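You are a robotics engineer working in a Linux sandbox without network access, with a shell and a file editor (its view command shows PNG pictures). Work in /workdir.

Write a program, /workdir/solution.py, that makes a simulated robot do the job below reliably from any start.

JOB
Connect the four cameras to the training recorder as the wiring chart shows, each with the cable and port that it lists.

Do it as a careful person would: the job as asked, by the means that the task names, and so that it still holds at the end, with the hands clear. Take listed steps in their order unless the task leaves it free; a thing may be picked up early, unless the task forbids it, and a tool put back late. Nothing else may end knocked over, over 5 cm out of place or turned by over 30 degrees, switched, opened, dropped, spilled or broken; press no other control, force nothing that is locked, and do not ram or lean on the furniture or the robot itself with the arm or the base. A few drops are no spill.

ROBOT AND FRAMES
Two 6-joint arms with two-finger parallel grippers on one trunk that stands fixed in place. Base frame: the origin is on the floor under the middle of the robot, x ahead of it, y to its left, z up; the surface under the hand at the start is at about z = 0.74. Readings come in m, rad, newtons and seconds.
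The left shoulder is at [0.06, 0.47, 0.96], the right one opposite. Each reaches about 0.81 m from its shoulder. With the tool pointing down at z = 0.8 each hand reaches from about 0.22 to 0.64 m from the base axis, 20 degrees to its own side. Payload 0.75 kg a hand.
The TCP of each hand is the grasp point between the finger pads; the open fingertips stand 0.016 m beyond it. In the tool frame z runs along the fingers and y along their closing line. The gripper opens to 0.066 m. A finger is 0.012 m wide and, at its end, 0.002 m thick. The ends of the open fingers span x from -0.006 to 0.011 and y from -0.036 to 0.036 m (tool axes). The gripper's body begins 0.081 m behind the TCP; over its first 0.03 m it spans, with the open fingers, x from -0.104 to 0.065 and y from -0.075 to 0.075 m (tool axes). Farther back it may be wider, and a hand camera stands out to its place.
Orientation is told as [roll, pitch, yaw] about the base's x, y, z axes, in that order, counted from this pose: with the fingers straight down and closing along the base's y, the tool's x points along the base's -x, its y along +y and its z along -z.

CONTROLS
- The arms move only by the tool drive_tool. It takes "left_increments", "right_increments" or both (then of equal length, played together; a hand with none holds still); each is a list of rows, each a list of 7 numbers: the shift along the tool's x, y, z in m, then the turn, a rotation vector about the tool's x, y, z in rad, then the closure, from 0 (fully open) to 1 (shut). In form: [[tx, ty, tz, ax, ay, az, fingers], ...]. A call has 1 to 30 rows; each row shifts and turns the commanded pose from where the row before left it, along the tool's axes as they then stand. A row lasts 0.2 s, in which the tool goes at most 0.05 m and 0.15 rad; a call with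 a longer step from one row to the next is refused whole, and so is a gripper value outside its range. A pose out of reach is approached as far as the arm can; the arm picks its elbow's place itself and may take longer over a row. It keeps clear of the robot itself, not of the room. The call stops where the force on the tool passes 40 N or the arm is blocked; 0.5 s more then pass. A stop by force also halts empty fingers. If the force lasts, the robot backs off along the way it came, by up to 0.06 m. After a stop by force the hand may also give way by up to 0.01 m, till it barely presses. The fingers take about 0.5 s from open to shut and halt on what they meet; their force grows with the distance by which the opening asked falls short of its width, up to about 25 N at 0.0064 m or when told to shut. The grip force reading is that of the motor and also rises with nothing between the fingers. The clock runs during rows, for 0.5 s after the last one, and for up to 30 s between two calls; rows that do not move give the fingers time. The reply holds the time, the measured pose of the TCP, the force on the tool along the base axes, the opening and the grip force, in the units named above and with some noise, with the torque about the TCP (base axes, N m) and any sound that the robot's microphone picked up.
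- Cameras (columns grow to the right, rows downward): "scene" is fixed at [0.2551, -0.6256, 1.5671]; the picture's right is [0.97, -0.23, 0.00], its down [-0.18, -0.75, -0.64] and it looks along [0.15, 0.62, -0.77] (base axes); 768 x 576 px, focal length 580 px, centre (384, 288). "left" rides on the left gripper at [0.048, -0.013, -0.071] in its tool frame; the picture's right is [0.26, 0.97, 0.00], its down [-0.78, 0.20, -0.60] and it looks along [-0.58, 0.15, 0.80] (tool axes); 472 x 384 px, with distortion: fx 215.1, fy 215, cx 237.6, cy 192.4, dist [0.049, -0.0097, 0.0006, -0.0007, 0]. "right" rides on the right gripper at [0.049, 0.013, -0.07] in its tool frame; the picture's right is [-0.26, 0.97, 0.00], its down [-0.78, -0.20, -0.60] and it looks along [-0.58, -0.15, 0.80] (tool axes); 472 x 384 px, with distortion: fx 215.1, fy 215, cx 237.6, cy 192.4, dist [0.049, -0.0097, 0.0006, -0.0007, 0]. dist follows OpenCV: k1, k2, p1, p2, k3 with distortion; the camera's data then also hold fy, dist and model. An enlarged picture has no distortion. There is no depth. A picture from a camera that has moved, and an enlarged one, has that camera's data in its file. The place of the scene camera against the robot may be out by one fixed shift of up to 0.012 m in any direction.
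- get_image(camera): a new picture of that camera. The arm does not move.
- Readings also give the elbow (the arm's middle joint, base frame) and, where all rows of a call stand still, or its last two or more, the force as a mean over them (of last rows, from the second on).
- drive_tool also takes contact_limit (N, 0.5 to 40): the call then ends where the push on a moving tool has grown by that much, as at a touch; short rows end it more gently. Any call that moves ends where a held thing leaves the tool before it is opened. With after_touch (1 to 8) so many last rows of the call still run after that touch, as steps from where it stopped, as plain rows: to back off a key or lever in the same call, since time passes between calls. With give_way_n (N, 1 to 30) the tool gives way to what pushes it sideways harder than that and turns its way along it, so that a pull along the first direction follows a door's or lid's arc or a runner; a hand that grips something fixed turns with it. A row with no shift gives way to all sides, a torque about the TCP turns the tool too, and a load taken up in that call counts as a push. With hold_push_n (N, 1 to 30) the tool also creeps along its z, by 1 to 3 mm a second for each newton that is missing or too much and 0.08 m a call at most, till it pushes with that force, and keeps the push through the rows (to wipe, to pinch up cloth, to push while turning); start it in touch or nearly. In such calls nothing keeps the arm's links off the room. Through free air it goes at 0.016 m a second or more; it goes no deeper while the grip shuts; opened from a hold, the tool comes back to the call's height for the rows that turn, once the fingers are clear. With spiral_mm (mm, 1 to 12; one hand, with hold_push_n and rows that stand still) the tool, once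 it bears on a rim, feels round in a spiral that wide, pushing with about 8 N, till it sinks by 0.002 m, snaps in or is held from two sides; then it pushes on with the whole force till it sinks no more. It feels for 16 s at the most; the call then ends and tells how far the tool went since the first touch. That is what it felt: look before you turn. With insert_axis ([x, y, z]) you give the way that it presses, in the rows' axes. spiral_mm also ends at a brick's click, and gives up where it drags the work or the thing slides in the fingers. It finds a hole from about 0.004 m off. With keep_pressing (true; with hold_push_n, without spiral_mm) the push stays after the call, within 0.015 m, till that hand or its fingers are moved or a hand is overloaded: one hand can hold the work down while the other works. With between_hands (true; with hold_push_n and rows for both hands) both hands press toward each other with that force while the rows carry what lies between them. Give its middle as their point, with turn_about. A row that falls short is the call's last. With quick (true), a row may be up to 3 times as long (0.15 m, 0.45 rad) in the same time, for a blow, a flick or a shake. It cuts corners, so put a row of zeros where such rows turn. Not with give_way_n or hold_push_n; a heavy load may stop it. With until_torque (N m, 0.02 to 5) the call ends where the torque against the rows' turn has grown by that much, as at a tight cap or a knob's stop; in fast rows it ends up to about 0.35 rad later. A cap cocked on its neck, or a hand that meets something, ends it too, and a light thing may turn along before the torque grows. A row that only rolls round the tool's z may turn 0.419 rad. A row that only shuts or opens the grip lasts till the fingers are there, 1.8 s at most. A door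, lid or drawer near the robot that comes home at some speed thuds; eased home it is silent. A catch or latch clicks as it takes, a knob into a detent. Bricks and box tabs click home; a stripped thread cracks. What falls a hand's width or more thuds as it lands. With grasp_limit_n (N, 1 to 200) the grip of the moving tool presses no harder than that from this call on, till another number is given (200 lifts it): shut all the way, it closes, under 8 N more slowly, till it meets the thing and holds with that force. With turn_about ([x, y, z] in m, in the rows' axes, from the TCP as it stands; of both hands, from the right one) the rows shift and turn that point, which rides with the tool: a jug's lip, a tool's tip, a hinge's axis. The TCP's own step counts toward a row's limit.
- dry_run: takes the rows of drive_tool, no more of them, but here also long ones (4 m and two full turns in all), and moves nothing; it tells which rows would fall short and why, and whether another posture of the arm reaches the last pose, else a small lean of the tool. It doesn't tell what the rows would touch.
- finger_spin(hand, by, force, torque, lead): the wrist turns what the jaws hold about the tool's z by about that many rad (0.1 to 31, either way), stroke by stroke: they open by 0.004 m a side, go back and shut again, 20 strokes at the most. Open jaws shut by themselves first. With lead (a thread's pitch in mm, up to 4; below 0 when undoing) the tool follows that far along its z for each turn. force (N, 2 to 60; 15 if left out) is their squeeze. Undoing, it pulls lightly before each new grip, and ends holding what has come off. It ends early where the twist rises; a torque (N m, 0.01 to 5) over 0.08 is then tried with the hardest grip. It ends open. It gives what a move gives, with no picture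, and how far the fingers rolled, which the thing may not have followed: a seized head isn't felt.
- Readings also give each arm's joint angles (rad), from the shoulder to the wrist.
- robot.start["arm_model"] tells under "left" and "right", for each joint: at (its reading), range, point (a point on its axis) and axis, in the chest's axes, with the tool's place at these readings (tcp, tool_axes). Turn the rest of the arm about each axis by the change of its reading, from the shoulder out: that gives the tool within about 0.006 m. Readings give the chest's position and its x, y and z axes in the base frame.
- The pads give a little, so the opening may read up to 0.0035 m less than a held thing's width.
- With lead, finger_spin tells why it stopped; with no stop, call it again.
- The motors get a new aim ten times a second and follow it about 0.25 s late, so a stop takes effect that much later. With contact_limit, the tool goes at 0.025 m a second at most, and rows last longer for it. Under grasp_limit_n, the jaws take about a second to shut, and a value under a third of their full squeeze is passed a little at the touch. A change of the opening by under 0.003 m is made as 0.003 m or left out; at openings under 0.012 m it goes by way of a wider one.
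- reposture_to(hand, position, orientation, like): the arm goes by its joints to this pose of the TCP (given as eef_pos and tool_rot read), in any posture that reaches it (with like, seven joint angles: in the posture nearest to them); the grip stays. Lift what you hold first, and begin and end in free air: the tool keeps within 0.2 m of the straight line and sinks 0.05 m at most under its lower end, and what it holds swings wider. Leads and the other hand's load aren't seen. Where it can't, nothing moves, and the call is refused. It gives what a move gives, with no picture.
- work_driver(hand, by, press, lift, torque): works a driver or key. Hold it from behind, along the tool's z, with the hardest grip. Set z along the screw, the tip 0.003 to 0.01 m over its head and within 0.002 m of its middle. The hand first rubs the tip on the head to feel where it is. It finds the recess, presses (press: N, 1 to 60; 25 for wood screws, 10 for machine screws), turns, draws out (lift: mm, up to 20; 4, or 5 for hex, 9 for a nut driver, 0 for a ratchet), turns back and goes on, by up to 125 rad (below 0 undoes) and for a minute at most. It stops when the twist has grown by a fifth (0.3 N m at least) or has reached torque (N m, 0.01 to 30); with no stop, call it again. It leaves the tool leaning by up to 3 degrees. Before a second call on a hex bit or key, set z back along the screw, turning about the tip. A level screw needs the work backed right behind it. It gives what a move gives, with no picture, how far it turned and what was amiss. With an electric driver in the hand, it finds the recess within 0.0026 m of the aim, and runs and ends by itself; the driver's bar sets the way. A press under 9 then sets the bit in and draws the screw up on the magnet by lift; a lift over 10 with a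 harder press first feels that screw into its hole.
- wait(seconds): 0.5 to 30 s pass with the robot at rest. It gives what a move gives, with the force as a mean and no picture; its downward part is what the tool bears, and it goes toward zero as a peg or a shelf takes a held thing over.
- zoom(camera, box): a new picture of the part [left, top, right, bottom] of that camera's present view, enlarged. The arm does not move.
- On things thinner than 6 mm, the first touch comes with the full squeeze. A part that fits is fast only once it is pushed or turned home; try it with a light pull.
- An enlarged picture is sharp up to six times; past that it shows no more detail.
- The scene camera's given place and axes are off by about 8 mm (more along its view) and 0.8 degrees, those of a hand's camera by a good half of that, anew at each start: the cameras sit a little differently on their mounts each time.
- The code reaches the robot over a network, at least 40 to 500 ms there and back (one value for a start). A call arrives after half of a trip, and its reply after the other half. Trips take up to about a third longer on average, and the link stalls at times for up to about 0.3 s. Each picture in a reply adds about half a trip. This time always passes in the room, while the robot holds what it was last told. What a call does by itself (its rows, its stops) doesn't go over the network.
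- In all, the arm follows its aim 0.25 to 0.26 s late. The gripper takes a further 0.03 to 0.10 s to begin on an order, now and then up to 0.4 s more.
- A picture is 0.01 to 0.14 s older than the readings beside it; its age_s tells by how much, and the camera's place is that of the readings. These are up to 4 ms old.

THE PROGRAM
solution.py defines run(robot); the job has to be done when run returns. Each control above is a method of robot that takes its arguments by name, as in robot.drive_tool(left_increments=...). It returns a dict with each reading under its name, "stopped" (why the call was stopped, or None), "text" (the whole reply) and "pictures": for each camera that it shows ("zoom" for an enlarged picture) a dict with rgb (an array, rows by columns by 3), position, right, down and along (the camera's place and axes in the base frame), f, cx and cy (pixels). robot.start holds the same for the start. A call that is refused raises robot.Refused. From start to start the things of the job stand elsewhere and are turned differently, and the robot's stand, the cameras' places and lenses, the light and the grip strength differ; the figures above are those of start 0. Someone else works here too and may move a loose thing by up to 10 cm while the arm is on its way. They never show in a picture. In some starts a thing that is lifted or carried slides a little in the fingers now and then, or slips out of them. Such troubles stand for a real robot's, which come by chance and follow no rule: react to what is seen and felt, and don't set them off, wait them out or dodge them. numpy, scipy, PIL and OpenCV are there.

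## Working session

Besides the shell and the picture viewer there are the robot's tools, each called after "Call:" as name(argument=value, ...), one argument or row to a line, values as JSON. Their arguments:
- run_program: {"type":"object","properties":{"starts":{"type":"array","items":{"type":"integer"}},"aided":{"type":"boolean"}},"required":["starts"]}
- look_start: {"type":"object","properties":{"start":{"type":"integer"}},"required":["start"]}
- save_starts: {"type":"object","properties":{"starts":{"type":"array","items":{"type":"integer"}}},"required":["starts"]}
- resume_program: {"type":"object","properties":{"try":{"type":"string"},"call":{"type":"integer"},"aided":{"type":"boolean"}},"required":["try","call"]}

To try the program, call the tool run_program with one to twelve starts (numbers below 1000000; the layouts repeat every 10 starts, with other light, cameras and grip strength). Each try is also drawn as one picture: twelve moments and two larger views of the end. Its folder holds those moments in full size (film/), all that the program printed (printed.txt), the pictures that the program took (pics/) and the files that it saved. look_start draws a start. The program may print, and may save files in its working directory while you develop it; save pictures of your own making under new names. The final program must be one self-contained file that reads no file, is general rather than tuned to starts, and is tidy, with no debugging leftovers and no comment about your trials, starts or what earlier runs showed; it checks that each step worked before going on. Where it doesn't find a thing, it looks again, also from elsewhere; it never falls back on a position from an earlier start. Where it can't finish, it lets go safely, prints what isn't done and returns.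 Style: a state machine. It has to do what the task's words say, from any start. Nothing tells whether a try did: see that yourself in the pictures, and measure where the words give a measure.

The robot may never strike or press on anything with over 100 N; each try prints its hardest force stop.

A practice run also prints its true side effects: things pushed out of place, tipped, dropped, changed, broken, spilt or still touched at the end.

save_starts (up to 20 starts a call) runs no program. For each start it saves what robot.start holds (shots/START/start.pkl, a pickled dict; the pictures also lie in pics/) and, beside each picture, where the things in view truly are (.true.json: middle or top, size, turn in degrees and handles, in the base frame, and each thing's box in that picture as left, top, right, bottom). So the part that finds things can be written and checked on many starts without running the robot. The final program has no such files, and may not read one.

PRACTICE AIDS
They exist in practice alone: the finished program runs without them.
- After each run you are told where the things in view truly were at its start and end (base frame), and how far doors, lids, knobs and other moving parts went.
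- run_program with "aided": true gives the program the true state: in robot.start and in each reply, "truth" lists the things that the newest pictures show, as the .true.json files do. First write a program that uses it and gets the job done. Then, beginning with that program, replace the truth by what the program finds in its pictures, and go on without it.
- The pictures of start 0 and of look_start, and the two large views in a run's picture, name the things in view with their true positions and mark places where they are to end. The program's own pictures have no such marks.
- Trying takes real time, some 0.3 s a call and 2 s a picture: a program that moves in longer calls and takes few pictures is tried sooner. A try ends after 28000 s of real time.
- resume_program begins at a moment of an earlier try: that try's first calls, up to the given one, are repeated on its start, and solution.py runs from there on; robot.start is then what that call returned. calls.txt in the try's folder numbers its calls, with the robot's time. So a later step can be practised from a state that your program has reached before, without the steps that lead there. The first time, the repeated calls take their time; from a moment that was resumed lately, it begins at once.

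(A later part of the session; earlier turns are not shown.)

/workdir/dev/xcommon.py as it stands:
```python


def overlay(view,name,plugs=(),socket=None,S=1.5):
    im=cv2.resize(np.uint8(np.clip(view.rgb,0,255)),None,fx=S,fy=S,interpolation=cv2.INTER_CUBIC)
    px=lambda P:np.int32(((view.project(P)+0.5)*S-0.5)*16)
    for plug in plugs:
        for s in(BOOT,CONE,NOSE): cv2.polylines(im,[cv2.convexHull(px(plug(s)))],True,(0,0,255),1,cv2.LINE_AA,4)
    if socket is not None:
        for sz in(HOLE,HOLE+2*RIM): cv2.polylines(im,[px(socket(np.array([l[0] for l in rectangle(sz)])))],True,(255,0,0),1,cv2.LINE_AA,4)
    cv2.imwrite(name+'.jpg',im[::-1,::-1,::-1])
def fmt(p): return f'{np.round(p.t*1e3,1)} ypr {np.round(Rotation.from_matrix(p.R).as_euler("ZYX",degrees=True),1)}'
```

```bash
cd /workdir && ls && wc -l src/*.py && cat dev/build.sh && cat src/60_job.py
```

```text
__pycache__
dev
pics
runs
shots
solution.py
src
start0
   90 src/10_geometry.py
  205 src/20_arm.py
  146 src/30_vision.py
  276 src/40_models.py
  140 src/50_hand.py
  138 src/55_plan.py
  362 src/60_job.py
 1357 total
#!/bin/bash
# usage: build.sh [extra-files...]   (RESUME="('022_start0',120)" in the environment to resume)
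cd /workdir; cat src/[1-6]*.py dev/xcommon.py "$@" dev/logwrap.py > solution.py
[ -n "$RESUME" ] && echo "RESUME=$RESUME" >> solution.py
python3 -m py_compile solution.py


# ---------------------------------------------------------------- the job

CABLE_COUNT = 4
MOST_PICKS = 60
CARRY_Z = TABLE_Z + 0.085


class Job:
    """The state machine: each state is a method that returns the next one, or None at the end."""

    def __init__(self, robot):
        readings = dict(robot.start)
        self.hands = [Hand(robot, side, readings) for side in ('left', 'right')]
        self.hand = self.hands[0]
        self.cables, self.sockets, self.views = [], [], []
        self.pick = self.held = self.target = None
        self.picks_left, self.tries_left = MOST_PICKS, 0

    def run(self):
        state = self.calibrate
        while state:
            checkpoint(self, state)  #D
            state = state()

    # ------------------------------------------------------------ helpers

    def park(self, hand):
        return hand.go(tool_pose([0.27, 0.4 * hand.sign, 1.08]))

    def use(self, hand):
        if hand is not self.hand:
            self.park(self.hand)
        self.hand = hand
        return hand

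    def note_devices(self):
        for hand in self.hands:
            hand.obstacles = [STAND] + [box for s in self.sockets if s.rough for box in s.boxes(hand)]

    def tip(self):
        """The held plug's tip in the socket's frame."""
        return (self.target.inverse @ self.hand.pose @ self.held)(NOSE_TIP)

    def holding(self):
        return abs(self.hand.width - BOOT_WIDTH + MM) < 1.6 * MM

    def fit_held(self, view, wide=False):
        """Measure how the plug sits between the fingers; True if it shows there."""
        model = plug_model(self.pick.cable, view.near_finger)
        starts = [np.zeros(6)]
        if wide:
            starts += [np.r_[x, 0, 0, 0, pitch, 0] for x in (-5 * MM, 0, 5 * MM) for pitch in (-0.25, 0, 0.25)]
        fit = max((fit_edges(view, model, view.tool @ self.held.nudged(start), [3 * MM] * 3 + [0.08, 0.15, 0.08],
                             (14, 10, 7, 5, 3, 2, 2)) for start in starts), key=lambda fit: fit.count)
        dbg('held', fit.count, round(fit.share, 2), fmt(self.pick.grip.held.inverse @ view.tool.inverse @ fit.pose), 'w', self.hand.width)  #D
        shot(view, 'held', fit.pose)  #D
        if fit.share < 0.6 or fit.count < 40:
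            return not wide and self.fit_held(view, True)
        self.held = view.tool.inverse @ fit.pose
        return True

    def fit_lying(self, shift, span):
        """Measure the plug below the hand; the picture, or None if it does not show."""
        pick = self.pick
        view = self.hand.look(pick.plug(BOOT_MIDDLE), 2.8)
        score, pose = best_heading(view, plug_evidence(view, pick.cable, view.fingers), pick.plug(BOOT_MIDDLE),
                                   pick.plug.heading + np.arange(-span, span + 1, 4) * DEG, shift)
        fit = fit_edges(view, plug_model(pick.cable, view.fingers), pose, [0.01] * 3 + [0.05, 0.05, 0.2],
                        (10, 7, 5, 3, 2, 2))
        dbg('lying', round(score, 2), fit.count, round(fit.share, 2), fmt(fit.pose))  #D
        shot(view, 'lying', fit.pose)  #D
        if score < 0.5 or fit.share < 0.35:
            return None
        pick.plug = level(fit.pose(BOOT_MIDDLE), fit.pose.heading) @ Pose(-BOOT_MIDDLE)
        return view

    # ------------------------------------------------------------ getting to know the place

    def calibrate(self):
        self.park(self.hands[1])
        for hand in self.hands:
            self.use(hand).open_to(FULL_OPENING)
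            for x, y, z in ((0.33, 0.12, 0.93), (0.3, 0.25, 0.88), (0.33, 0.04, 0.88), (0.3, 0.4, 0.9)):
                if hand.go(tool_pose([x, y * hand.sign, z], 0, -12 * DEG)) and hand.calibrate():
                    break
            dbg('calibrated', hand.side, hand.offset * 1e3, hand.white)  #D
        return self.read_chart

    def read_chart(self):
        """Both hands look at the chart; its level bars also tell how each is twisted."""
        rows = []
        for hand in self.hands[::-1]:
            self.use(hand)
            for y, z in ((0, 1.01), (0, 0.94), (0, 1.08), (0.15, 1.01), (-0.15, 1.01), (0, 1.18)):
                if not hand.go(hand.vantage(np.array([0.7, y, z]), 0.48, 88 * DEG)):
                    continue
                seen, slants = chart_rows(hand.look(np.array([0.7, y, z - 0.04]), 1.5))
                rows += [row for row in seen if all(abs(wrap(row[1] - known[1])) > 10 * DEG for known in rows)]
                dbg('chart', hand.side, np.array([row[1] for row in seen]) / DEG, np.array(slants) / DEG)  #D
                if len(slants) > 1:
                    hand.correct(-Z * np.median(slants))
                    if len(rows) >= CABLE_COUNT:
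                        break
        self.cables = [Cable(row, [other[1] for other in rows]) for row in rows]
        self.sockets = [socket for cable in self.cables for socket in cable.sockets]
        return self.find_devices if len(rows) > 1 else self.finish

    def find_devices(self):
        for x, y in ((0.49, 0.3), (0.49, 0.04), (0.49, -0.3), (0.49, -0.1), (0.52, 0.2), (0.46, 0.42),
                     (0.52, -0.2), (0.46, -0.42), (0.55, 0.01)):
            hand, point = self.use(self.hands[int(y < 0)]), np.array([x, y, SOCKET_Z + 0.01])
            if not hand.go(hand.vantage(point, 0.34, 57 * DEG)):
                continue
            for aside in (Y * 0.08, -Y * 0.08):
                faces = [Pose(point + aside + X * depth) for depth in (-0.05, 0, 0.05)]
                seen = identify_sockets(hand.look(point + aside, 2.4), self.sockets, faces, (0.16, 0.05))
                dbg('far', y, [socket.name for socket in seen])  #D
                for socket, pose in seen.items():
                    socket.rough = socket.rough or pose
            if all(socket.rough for socket in self.sockets):
                break
        self.note_devices()
        return self.measure_sockets

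    def measure_sockets(self):
        """Each hand takes a close look at the sockets that it may reach."""
        for hand in self.hands[::-1]:
            sockets = [s for s in self.sockets if s.rough and s.rough.t[1] * hand.sign > -0.13]
            for socket in sorted(sockets, key=lambda s: -s.rough.t[1] * hand.sign):
                for distance, slope, heading in ((0.15, 48, 0), (0.16, 36, 0), (0.16, 52, -15), (0.19, 60, -8)):
                    guess = socket.pose_for(hand)
                    pose = hand.vantage(guess.t, distance, slope * DEG, heading * DEG * hand.sign)
                    if hand.side in socket.poses and socket.framed or not hand.can(pose, 0.012):
                        continue
                    if hand.chain.posture(pose)[4] < 0.2 or not self.use(hand).go(pose):
                        continue
                    view = hand.look(guess(Z * (-0.008 if socket.framed else 0.012)), 2.3)
                    seen = identify_sockets(view, self.sockets, [level(guess.t, 0)], (0.06, 0.035))
                    dbg('near', hand.side, [(s.name, fmt(p)) for s, p in seen.items()])  #D
                    for other, place in seen.items():
                        other.poses[hand.side] = place
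                    if socket in seen:
                        break
        self.note_devices()
        return self.survey

    # ------------------------------------------------------------ fetching a plug

    def survey(self):
        """Look over the bench and choose the next plug."""
        cables = [cable for cable in self.cables if cable.open_sockets]
        if not cables or not self.picks_left:
            return self.finish
        self.picks_left -= 1
        begun = {cable for cable in cables if any(socket.filled for socket in cable.sockets)}
        middle = np.mean([socket.rough.t[0] for socket in self.sockets if socket.rough]) - 0.17
        own = self.hand.sign
        self.views, picks = [], []
        for x, y in ((0, 0.11 * own), (0, -0.11 * own), (0, 0.34 * own), (0, 0.55 * own), (0, -0.34 * own),
                     (0, -0.55 * own), (-0.1, 0), (0.1, 0), (-0.1, 0.25), (0.1, 0.25), (-0.1, -0.25), (0.1, -0.25)):
            hand = self.use(self.hands[int(y < 0)] if abs(y) > 0.2 else self.hand)
            point = np.array([middle + x, y, TABLE_Z])
            lean = np.arctan2(max(0.08 - y * hand.sign, -0.02), 0.4)
            hand.open_to(FULL_OPENING, 0)
            if not hand.go(hand.vantage(point - Y * hand.sign * 0.05, 0.42, 10 * DEG, 0, lean + 7 * DEG)):
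                continue
            self.views.append(hand.look(point + X * 0.03, 2.0))
            sightings = [plug for cable in cables for plug in loose_plugs(self.views[-1], hand, cable)]
            dbg('survey', hand.side, y, [(s.cable.name, round(s.score, 2), *np.round(s.pose.t[:2], 3), round(s.pose.heading / DEG)) for s in sightings])  #D
            shot(self.views[-1], 'survey', *[s.pose for s in sightings])  #D
            picks += plan_picks(sightings, self.hands)
            if len(self.views) > 1 and picks and begun <= {pick.cable for pick in picks}:
                break
        if not picks:
            return self.finish
        self.pick = min(picks, key=lambda pick: pick.cost)
        self.tries_left = 3
        return self.approach

    def approach(self):
        """Hover over the plug, and plan again from the closer view."""
        pick, hand = self.pick, self.use(self.pick.hand)
        say('pick', pick.socket.name, hand.side, pick.grip.name, 'direct' if pick.direct else 'relay', np.round(pick.plug.t[:2], 3), round(pick.plug.heading / DEG), round(pick.cost, 1))  #D
        hand.open_to(FULL_OPENING, 0)
        hover = backed(pick.plug @ pick.grip.tool, HOVER)
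        if not hand.go(hover):
            return self.setback
        view = hand.look(pick.plug(BOOT_MIDDLE), 1.7)
        sightings = loose_plugs(view, hand, pick.cable)
        shot(view, 'hover', *[s.pose for s in sightings])  #D
        picks = plan_picks([s for s in sightings if np.linalg.norm(s.pose.t - pick.plug.t) < 0.08], self.hands)
        if not picks:
            return self.setback
        self.pick = min(picks, key=lambda other: other.cost + 1.5 * (other.hand is not hand)
                        + 3 * (other.socket is not pick.socket))
        self.views.append(view)
        self.tries_left -= 1
        shift, angle = hover.distance(backed(self.pick.plug @ self.pick.grip.tool, HOVER))
        if self.pick.hand is not hand or (angle > 0.6 and self.tries_left > 0):
            return self.approach if self.tries_left >= 0 else self.setback
        return self.grasp

    def grasp(self):
        """Come down on the plug in steps, measuring it anew, and pinch it."""
        pick, hand, grip = self.pick, self.hand, self.pick.grip
        dbg('grasp', pick.socket.name, grip.name, pick.direct, fmt(pick.plug))  #D
        if not hand.go(backed(pick.plug @ grip.tool, 0.045)):
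            return self.setback
        view = self.fit_lying(0.015, 12)
        if view is None:
            return self.setback
        opening, back = min(((grip.span + margin * MM, back * MM) for margin in (12, 9, 6) for back in (0, 3, -3, 6)),
                            key=lambda way: clutter(view, pick.plug, pick.plug @ grip.placed(*way), way[0])
                            + 2 * abs(way[1]) - 2 * way[0])
        tool = grip.placed(opening, back)
        dbg('opening', opening, back, clutter(view, pick.plug, pick.plug @ tool, opening))  #D
        hand.open_to(opening, 0)
        if not hand.glide((pick.plug @ tool).shifted(Z * 0.014)) or self.fit_lying(5 * MM, 4) is None:
            return self.setback
        hand.place((pick.plug @ tool).shifted(Z * 0.011), 1.5 * MM, 2)
        hand.place(pick.plug @ tool, 1.5 * MM, 2)
        dbg('down', np.round(hand.pose.step_to(pick.plug @ tool) * 1e3, 1))  #D
        hand.open_to(0, 5)
        self.held = Pose(grip.held.t, grip.held.R) @ Pose(X * back)
        return self.lift

    def lift(self):
        hand = self.hand
        dbg('width', hand.width)  #D
        if hand.width < 7 * MM:
            return self.setback
        hand.glide(hand.pose.shifted(Z * 0.025))
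        seen = self.fit_held(hand.look((hand.pose @ self.held)(-X * 8 * MM), 4))
        self.tries_left = 3
        if seen and self.holding() and can_insert(hand, self.pick.socket, self.held):
            return self.carry
        return self.lay_down

    def lay_down(self):
        """Put the plug where it is easier to take, for this hand or the other."""
        hand = self.hand
        place = resting_place(self.pick, self.held, self.hands, self.views)
        say('lay down', place and fmt(place))  #D
        if place is not None:
            tool = place @ self.held.inverse
            if hand.go(tool.shifted(Z * 0.02), CARRY_Z - 0.02):
                hand.glide(tool.shifted(Z * MM), 6 * MM)
        return self.let_go

    def setback(self):
        say('setback')  #D
        self.pick.socket.setbacks += 1
        return self.let_go

    def let_go(self):
        hand = self.hand
        if hand.width < 0.022:
            hand.open_to(0.018)
            hand.open_to(0.024)
        hand.glide(hand.pose.shifted(Z * 0.02))
        hand.glide(backed(hand.pose, 0.03), 0.02)
        return self.survey

    # ------------------------------------------------------------ plugging in

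    def carry(self):
        hand = self.hand
        self.target = self.pick.socket.poses[hand.side]
        if hand.go(at_socket(self.target, self.held, -0.04, 0, 0.01), CARRY_Z):
            return self.align
        return self.lay_down

    def align(self):
        """Close in on the socket, a little to its side so that the camera sees both it and the plug."""
        hand, socket = self.hand, self.pick.socket
        self.tries_left -= 1
        found = 0
        for gap, aside, reach in ((28, 6, 14), (16, 5, 8), (8, 4, 4)):
            if not hand.glide(at_socket(self.target, self.held, -gap * MM, -aside * MM * hand.sign, -3 * MM)):
                return self.lay_down
            view = hand.look(((hand.pose @ self.held).t + self.target.t) / 2, 3.4)
            if hand.width < 7 * MM:
                return self.setback
            if not self.fit_held(view) or not can_insert(hand, socket, self.held, -3 * MM):
                return self.lay_down
            plug = view.tool @ self.held
            hidden = view.fingers | grow(view.mask(plug(NOSE), plug(BOOT)) | view.coloured & (view.saturation > 0.3), 3)
            places = match_sockets(view, self.target, socket.framed, hidden, [(reach if found else 14) * MM] * 2)
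            if places:
                fit = fit_edges(view, socket_model(socket.framed, hidden), places[0][1],
                                [8 * MM] * 3 + [0.015] * 3, (6, 4, 3, 2))
                dbg('socket', round(places[0][0], 2), fit.count, round(fit.share, 2), fmt(fit.pose), 'tip', np.round((fit.pose.inverse @ plug)(NOSE_TIP) * 1e3, 1))  #D
                shot(view, 'align', plug, socket=fit.pose)  #D
                if fit.share > 0.6:
                    self.target, found = fit.pose, found + 1
            if not found:
                return self.align if self.tries_left > 0 else self.lay_down
        return self.enter

    def enter(self):
        """Touch the socket lightly and rub the tip over it until it slips in."""
        hand, tip = self.hand, self.held(NOSE_TIP)
        push = self.target.R[:, 0] * 5

        def at(depth, aside=0.0, up=0.0):
            return at_socket(self.target, self.held, depth * MM, aside * MM, up * MM)

        for depth in (-6, -4, -2):
            hand.glide(at(depth))
        dbg('before', np.round(self.tip() * 1e3, 1))  #D
        hand.follow([at(-1), at(0), at(0)], push, tip)
        for way in (1, -1, 1.4, -1.4, 0):
            dbg('enter', np.round(self.tip() * 1e3, 1))  #D
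            if self.tip()[0] > 2.8 * MM:
                return self.seat
            if way:
                ups = np.resize([-1.35, 1.5, 1.5, 1.35, -1.5, -1.5], 24) * abs(way)
                sweep = [at(0, aside, up) for aside, up in zip(np.linspace(-1.8, 1.8, 24) * way, ups)]
                hand.follow(sweep + [at(0)] * 2, push, tip)
        shot(hand.look(self.target.t, 5), 'stuck')  #D
        say('not entered')  #D
        hand.follow([hand.pose])
        hand.glide(hand.pose.shifted(-self.target.R[:, 0] * 0.02))
        return self.align if self.tries_left > 0 else self.lay_down

    def seat(self):
        """Push straight, harder and harder, until the plug is home."""
        hand, tip = self.hand, self.held(NOSE_TIP)
        for force in (10, 15, 20, 25):
            depth = self.tip()[0]
            path = [at_socket(self.target, self.held, depth + k * 0.5 * MM, *self.tip()[1:]) for k in (1, 2, 2)]
            hand.follow(path, self.target.R[:, 0] * force, tip)
            dbg('seat', force, np.round(self.tip() * 1e3, 1), hand.readings[hand.side + '_ft_force'], hand.readings['stopped'])  #D
        hand.follow([hand.pose] * 2)
        dbg('eased', np.round(self.tip() * 1e3, 1))  #D
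        self.fit_held(hand.look(self.target.t, 4))
        say('seated', np.round(self.tip() * 1e3, 1))  #D
        self.pick.socket.filled = True
        return self.release

    def release(self):
        hand = self.hand
        hand.open_to(0.024)
        hand.glide(backed(hand.pose, 0.03))
        shot(hand.look(self.target.t, 5), 'released')  #D
        hand.glide(backed(hand.pose, 0.04), 0.02)
        return self.survey

    def finish(self):
        for hand in self.hands:
            self.park(hand)
        if len(self.cables) < CABLE_COUNT:
            print(f'Not done: only {len(self.cables)} rows of the chart could be read.')
        for socket in self.sockets:
            if not socket.filled:
                print(f'Not done: {socket.name} is not connected.')


def run(robot):
    Job(robot).run()
```

```bash
cd /workdir && cat src/10_geometry.py src/20_arm.py
```

```text
"""Wire the cameras to the recorder as the wall chart shows."""
from itertools import islice

import cv2
import numpy as np
from scipy.ndimage import gaussian_filter1d, map_coordinates
from scipy.spatial import cKDTree
from scipy.spatial.transform import Rotation

MM = 1e-3
DEG = np.pi / 180
X, Y, Z = np.eye(3)
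TABLE_Z = 0.74
FINGERS_DOWN = np.diag([-1.0, 1.0, -1.0])


# ---------------------------------------------------------------- geometry

def turn(vector):
    return cv2.Rodrigues(np.asarray(vector, float))[0]


def turn_vector(matrix):
    return Rotation.from_matrix(matrix).as_rotvec()


def unit(vectors):
    return vectors / (np.linalg.norm(vectors, axis=-1, keepdims=True) + 1e-12)


def wrap(angle):
    return (angle + np.pi) % (2 * np.pi) - np.pi


def orthonormal(matrix):
    u, _, vt = np.linalg.svd(matrix)
    return u @ vt


class Pose:
    """A place t with axes R."""

    def __init__(self, t=(0, 0, 0), R=np.eye(3)):
        self.t, self.R = np.array(t, float), np.array(R, float)

    def __matmul__(self, other):
        return Pose(self.R @ other.t + self.t, self.R @ other.R)

    def __call__(self, points):
        return np.asarray(points) @ self.R.T + self.t

    @property
    def inverse(self):
        return Pose(-self.R.T @ self.t, self.R.T)

    @property
    def heading(self):
        return np.arctan2(self.R[1, 0], self.R[0, 0])

    def shifted(self, offset):
        return Pose(self.t + offset, self.R)

    def nudged(self, step):
        """Shift by step[:3] and turn by step[3:], both in the pose's own axes."""
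        return self @ Pose(step[:3], turn(step[3:]))

    def step_to(self, other):
        return np.r_[self.R.T @ (other.t - self.t), turn_vector(self.R.T @ other.R)]

    def distance(self, other):
        step = self.step_to(other)
        return np.linalg.norm(step[:3]), np.linalg.norm(step[3:])

    def line_to(self, other, stride, swing):
        """Poses along the straight way to other, which is the last of them."""
        length, angle = self.distance(other)
        count = max(1, int(np.ceil(max(length / stride, angle / swing))))
        step = self.step_to(other)
        return [self.nudged(step * (i + 1) / count) for i in range(count)]


def level(point, heading):
    return Pose(point, turn(Z * heading))


def tool_pose(point, heading=0.0, tilt=0.0):
    """The tool facing along heading, its fingers tilted forward from straight down."""
    return Pose(point, turn(Z * heading) @ turn(-Y * tilt) @ FINGERS_DOWN)


# ---------------------------------------------------------------- arms

FULL_OPENING = 0.066
JOINTS = [0, 1, 3, 4, 5, 6]
UPPER_ARM, UPPER_ARM_LEAN, FOREARM, WRIST_TO_TCP = 0.3059, 0.196, 0.3, 0.1997
LONGEST_REACH = 0.597
JOINT_STIFFNESS = np.array([172, 1060, 908, 50, 148, 42])


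class Chain:
    """Kinematics of one arm. The real tool is turned by twist from the one that is read."""

    def __init__(self, model, chest):
        self.zero = np.array(model['at'])[JOINTS]
        self.limits = np.array(model['range'])[JOINTS]
        self.points = chest(np.array(model['point'])[JOINTS])
        self.axes = unit(np.array(model['axis'])[JOINTS] @ chest.R.T)
        self.tool = chest @ Pose(model['tcp'], orthonormal(np.array(model['tool_axes']).T))
        self.shoulder, self.twist = self.points[1], Pose()

    def forward(self, q):
        """The tool's pose and its Jacobian."""
        R, t, axes, points = np.eye(3), np.zeros(3), [], []
        for axis, point, angle in zip(self.axes, self.points, q - self.zero):
            axes.append(R @ axis)
            points.append(R @ point + t)
            joint = turn(axis * angle)
            t, R = t + R @ (point - joint @ point), R @ joint
        tool = Pose(t, R) @ self.tool @ self.twist
        return tool, np.vstack([np.cross(axes, tool.t - np.array(points)).T, np.transpose(axes)])

    def solve(self, pose, q):
        """The joint angles near q that give the pose, or None."""
        for _ in range(30):
            tool, J = self.forward(q)
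            error = np.r_[pose.t - tool.t, turn_vector(pose.R @ tool.R.T)]
            if np.abs(error).max() < 1e-5:
                return q
            step = np.linalg.solve(J.T @ J + 1e-6 * np.eye(6), J.T @ error)
            q = q + step * min(1.0, 0.4 / np.abs(step).max())
        return None

    def posture(self, pose, spare=0.0):
        """The elbow-up joint angles for the pose, or None if it is not within easy reach."""
        pose = pose @ self.twist.inverse
        x, y, z = pose(-Z * WRIST_TO_TCP) - self.shoulder
        length, azimuth, slope = np.linalg.norm([x, y, z]), np.arctan2(y, x), np.arctan2(np.hypot(x, y), z)
        if length > LONGEST_REACH - spare or np.hypot(x, y) < 0.12:
            return None
        upper = slope - np.arccos((UPPER_ARM ** 2 + length ** 2 - FOREARM ** 2) / (2 * UPPER_ARM * length))
        fore = slope + np.arccos((FOREARM ** 2 + length ** 2 - UPPER_ARM ** 2) / (2 * FOREARM * length))
        R, way = (turn(Z * azimuth) @ turn(Y * fore)).T @ pose.R, np.sign(self.axes[0, 2])
        q = np.array([way * azimuth, upper - UPPER_ARM_LEAN, fore - upper + UPPER_ARM_LEAN,
                      way * np.arctan2(R[1, 2], R[0, 2]), np.arccos(np.clip(R[2, 2], -1, 1)),
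                      way * np.arctan2(R[2, 1], -R[2, 0])])
        room = np.minimum(q - self.limits[:, 0], self.limits[:, 1] - q).min()
        return q if room > 0.05 + 10 * spare and q[4] > 0.06 and abs(q[3]) < 2.4 else None

    def swing(self, start, goal, stride):
        """Poses along the straight way to the goal, turning the way round that the wrist can."""
        headings = []
        for pose in (start, goal):
            x, y, _ = pose(-Z * WRIST_TO_TCP) - self.shoulder
            azimuth = np.arctan2(y, x)
            headings.append(azimuth + wrap(np.arctan2(-pose.R[0, 1], pose.R[1, 1]) - azimuth))
        sweep = headings[1] - headings[0]
        step = start.step_to(Pose(goal.t, turn(-Z * sweep) @ goal.R))
        count = int(max(np.linalg.norm(step[:3]) / stride, (abs(sweep) + np.linalg.norm(step[3:])) / 0.12)) + 1
        poses = [start.nudged(step * (i + 1) / count) for i in range(count)]
        return [Pose(pose.t, turn(Z * sweep * (i + 1) / count) @ pose.R) for i, pose in enumerate(poses)]


class Arm:
    """One arm with its gripper. Its joints are soft and stick within a band around their aim,
    so a fine move leads each joint by the edge of that band, and by more where it has to push."""

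    def __init__(self, robot, side, readings):
        self.robot, self.side, self.readings = robot, side, readings
        self.sign = 1 if side == 'left' else -1
        chest = Pose(readings['chest position'], np.array(readings['chest axes']).T)
        self.chain = Chain(readings['arm_model'][side], chest)
        self.aim = self.pose
        self.closure = float(np.clip(1 - self.width / FULL_OPENING, 0, 1))
        self.band = np.array([6, 39, 12, 6, 7, 4]) * 1e-3
        self.centre = np.array([0, -7, 0, 0, 0, 0]) * 1e-3
        self.strain, self.last_way = np.zeros((2, 6))

    @property
    def pose(self):
        R = Rotation.from_euler('xyz', self.readings[self.side + '_tool_rot']).as_matrix()
        return Pose(self.readings[self.side + '_eef_pos'], R @ FINGERS_DOWN) @ self.chain.twist

    @property
    def joints(self):
        rough = np.array(self.readings[self.side + '_joint angles'])[JOINTS]
        fine = self.chain.solve(self.pose, rough)
        return rough if fine is None else fine

    @property
    def width(self):
        return self.readings[self.side + '_width']

    @property
    def lead(self):
        """How far each joint's aim is ahead of the joint."""
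        q = self.joints
        aimed = self.chain.solve(self.aim, q)
        return self.centre.copy() if aimed is None else aimed - q

    def correct(self, twist):
        """Take note that the tool is really turned by so much more (its own axes)."""
        self.chain.twist, self.aim = (pose @ Pose(R=turn(twist)) for pose in (self.chain.twist, self.aim))

    def drive(self, aims, rest=0):
        """Pass through the aims, then rest for some rows; True if nothing stopped the arm."""
        aims = [pose for a, b in zip([self.aim] + aims, aims) for pose in a.line_to(b, 0.045, 0.14)]
        aims += (aims[-1:] or [self.aim]) * rest
        for first in range(0, len(aims), 30):
            rows = []
            for aim in aims[first:first + 30]:
                step = np.round(self.aim.step_to(aim).reshape(2, 3) @ self.chain.twist.R.T, 4)
                rows.append([*map(float, step.ravel()), self.closure])
                self.aim = self.aim.nudged((step @ self.chain.twist.R).ravel())
            self.readings.update(self.robot.drive_tool(**{self.side + '_increments': rows}))
            if self.readings['stopped']:
                self.aim, self.strain = self.pose, np.zeros(6)
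                return False
        return True

    def open_to(self, width, rest=3):
        self.closure = round(float(np.clip(1 - width / FULL_OPENING, 0, 1)), 3)
        self.drive([], rest)

    def follow(self, poses, force=np.zeros(3), at=np.zeros(3)):
        """Pass through the poses, pushing with a force (base axes) at a point of the tool."""
        q, aims = self.joints, []
        lead = np.clip(self.lead - self.strain, self.centre - self.band / 2, self.centre + self.band / 2)
        self.strain = self.chain.forward(q)[1].T @ np.r_[force, np.cross(self.pose.R @ at, force)] / JOINT_STIFFNESS
        for pose in poses:
            after = self.chain.solve(pose, q)
            if after is None:
                return False
            lead = np.where(np.abs(after - q) > 2e-4, self.centre + np.sign(after - q) * self.band / 2, lead)
            if not aims:
                aims.append(self.chain.forward(q + lead + self.strain)[0])
            aims.append(self.chain.forward(after + lead + self.strain)[0])
            q = after
        return self.drive(aims, rest=1)

    def move(self, poses):
        """Follow the poses through free air, and learn from where the joints come to rest."""
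        start = self.joints
        if not self.follow(poses):
            return False
        before = self.chain.solve(poses[-2], self.joints) if len(poses) > 1 else start
        if before is not None:
            self.learn_band(self.joints - before, self.joints - start)
        return True

    def glide(self, goal, stride=0.012):
        return self.move(self.pose.line_to(goal, stride, 0.08))

    def learn_band(self, last_step, whole_step):
        """A joint that moved rests at an edge of its band; one that did not, within it."""
        lead = self.lead
        way = np.where((np.abs(last_step) > 1e-3) & (np.abs(whole_step) > 1e-3), np.sign(last_step), 0)
        if way[1] * self.last_way[1] < 0 and np.abs(whole_step).max() < 0.15:
            surprise = way[1] * (lead[1] - self.centre[1]) - self.band[1] / 2
            self.band[1] = np.clip(self.band[1] + 0.6 * surprise, 0.01, 0.08)
        within = np.clip(self.centre, lead - self.band / 2, lead + self.band / 2)
        self.centre = np.clip(np.where(way, lead - way * self.band / 2, within), -0.03, 0.03)
        self.last_way = np.where(way, way, self.last_way)

    def place(self, goal, tolerance=1.2 * MM, tries=3):
        """Bring the tool's reading close to the goal; False if something stops it."""
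        for _ in range(tries):
            if not self.glide(goal):
                return False
            length, angle = self.pose.distance(goal)
            if length < tolerance and angle < tolerance * 20:
                break
        return True


# ---------------------------------------------------------------- keeping clear

def lattice(xs, ys, zs):
    return np.stack(np.meshgrid(xs, ys, zs), -1).reshape(-1, 3)


GRIPPER = np.vstack([
    lattice([-30, 30], np.linspace(-75, 75, 7), [-75, -110]),
    lattice([-95], [-28, 0, 28], [-105]), lattice([-105], [-28, 0, 28], [-130]), lattice([-62], [-20, 20], [-90]),
    lattice([65], [-25, 0, 25], [-68, -92]), lattice([-42, 42], [-42, 0, 42], [-150, -200, -240]),
    lattice([-2, 8], [-14, 14], [16]), lattice([-11, 14], [-26, 26], [-12]), lattice([-20, 20], [-38, 38], [-40])]) * MM
STAND = (Pose(), [-1, -1, 0], [0.168, 1, 0.89])


def clearance(boxes, points):
    """How far the points stay out of the boxes, each given by a pose and two corners."""
    gaps = []
    for pose, low, high in boxes:
        local = (points - pose.t) @ pose.R
        gaps.append(np.maximum(low - local, local - high).max(1).min())
    return min(gaps)
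```

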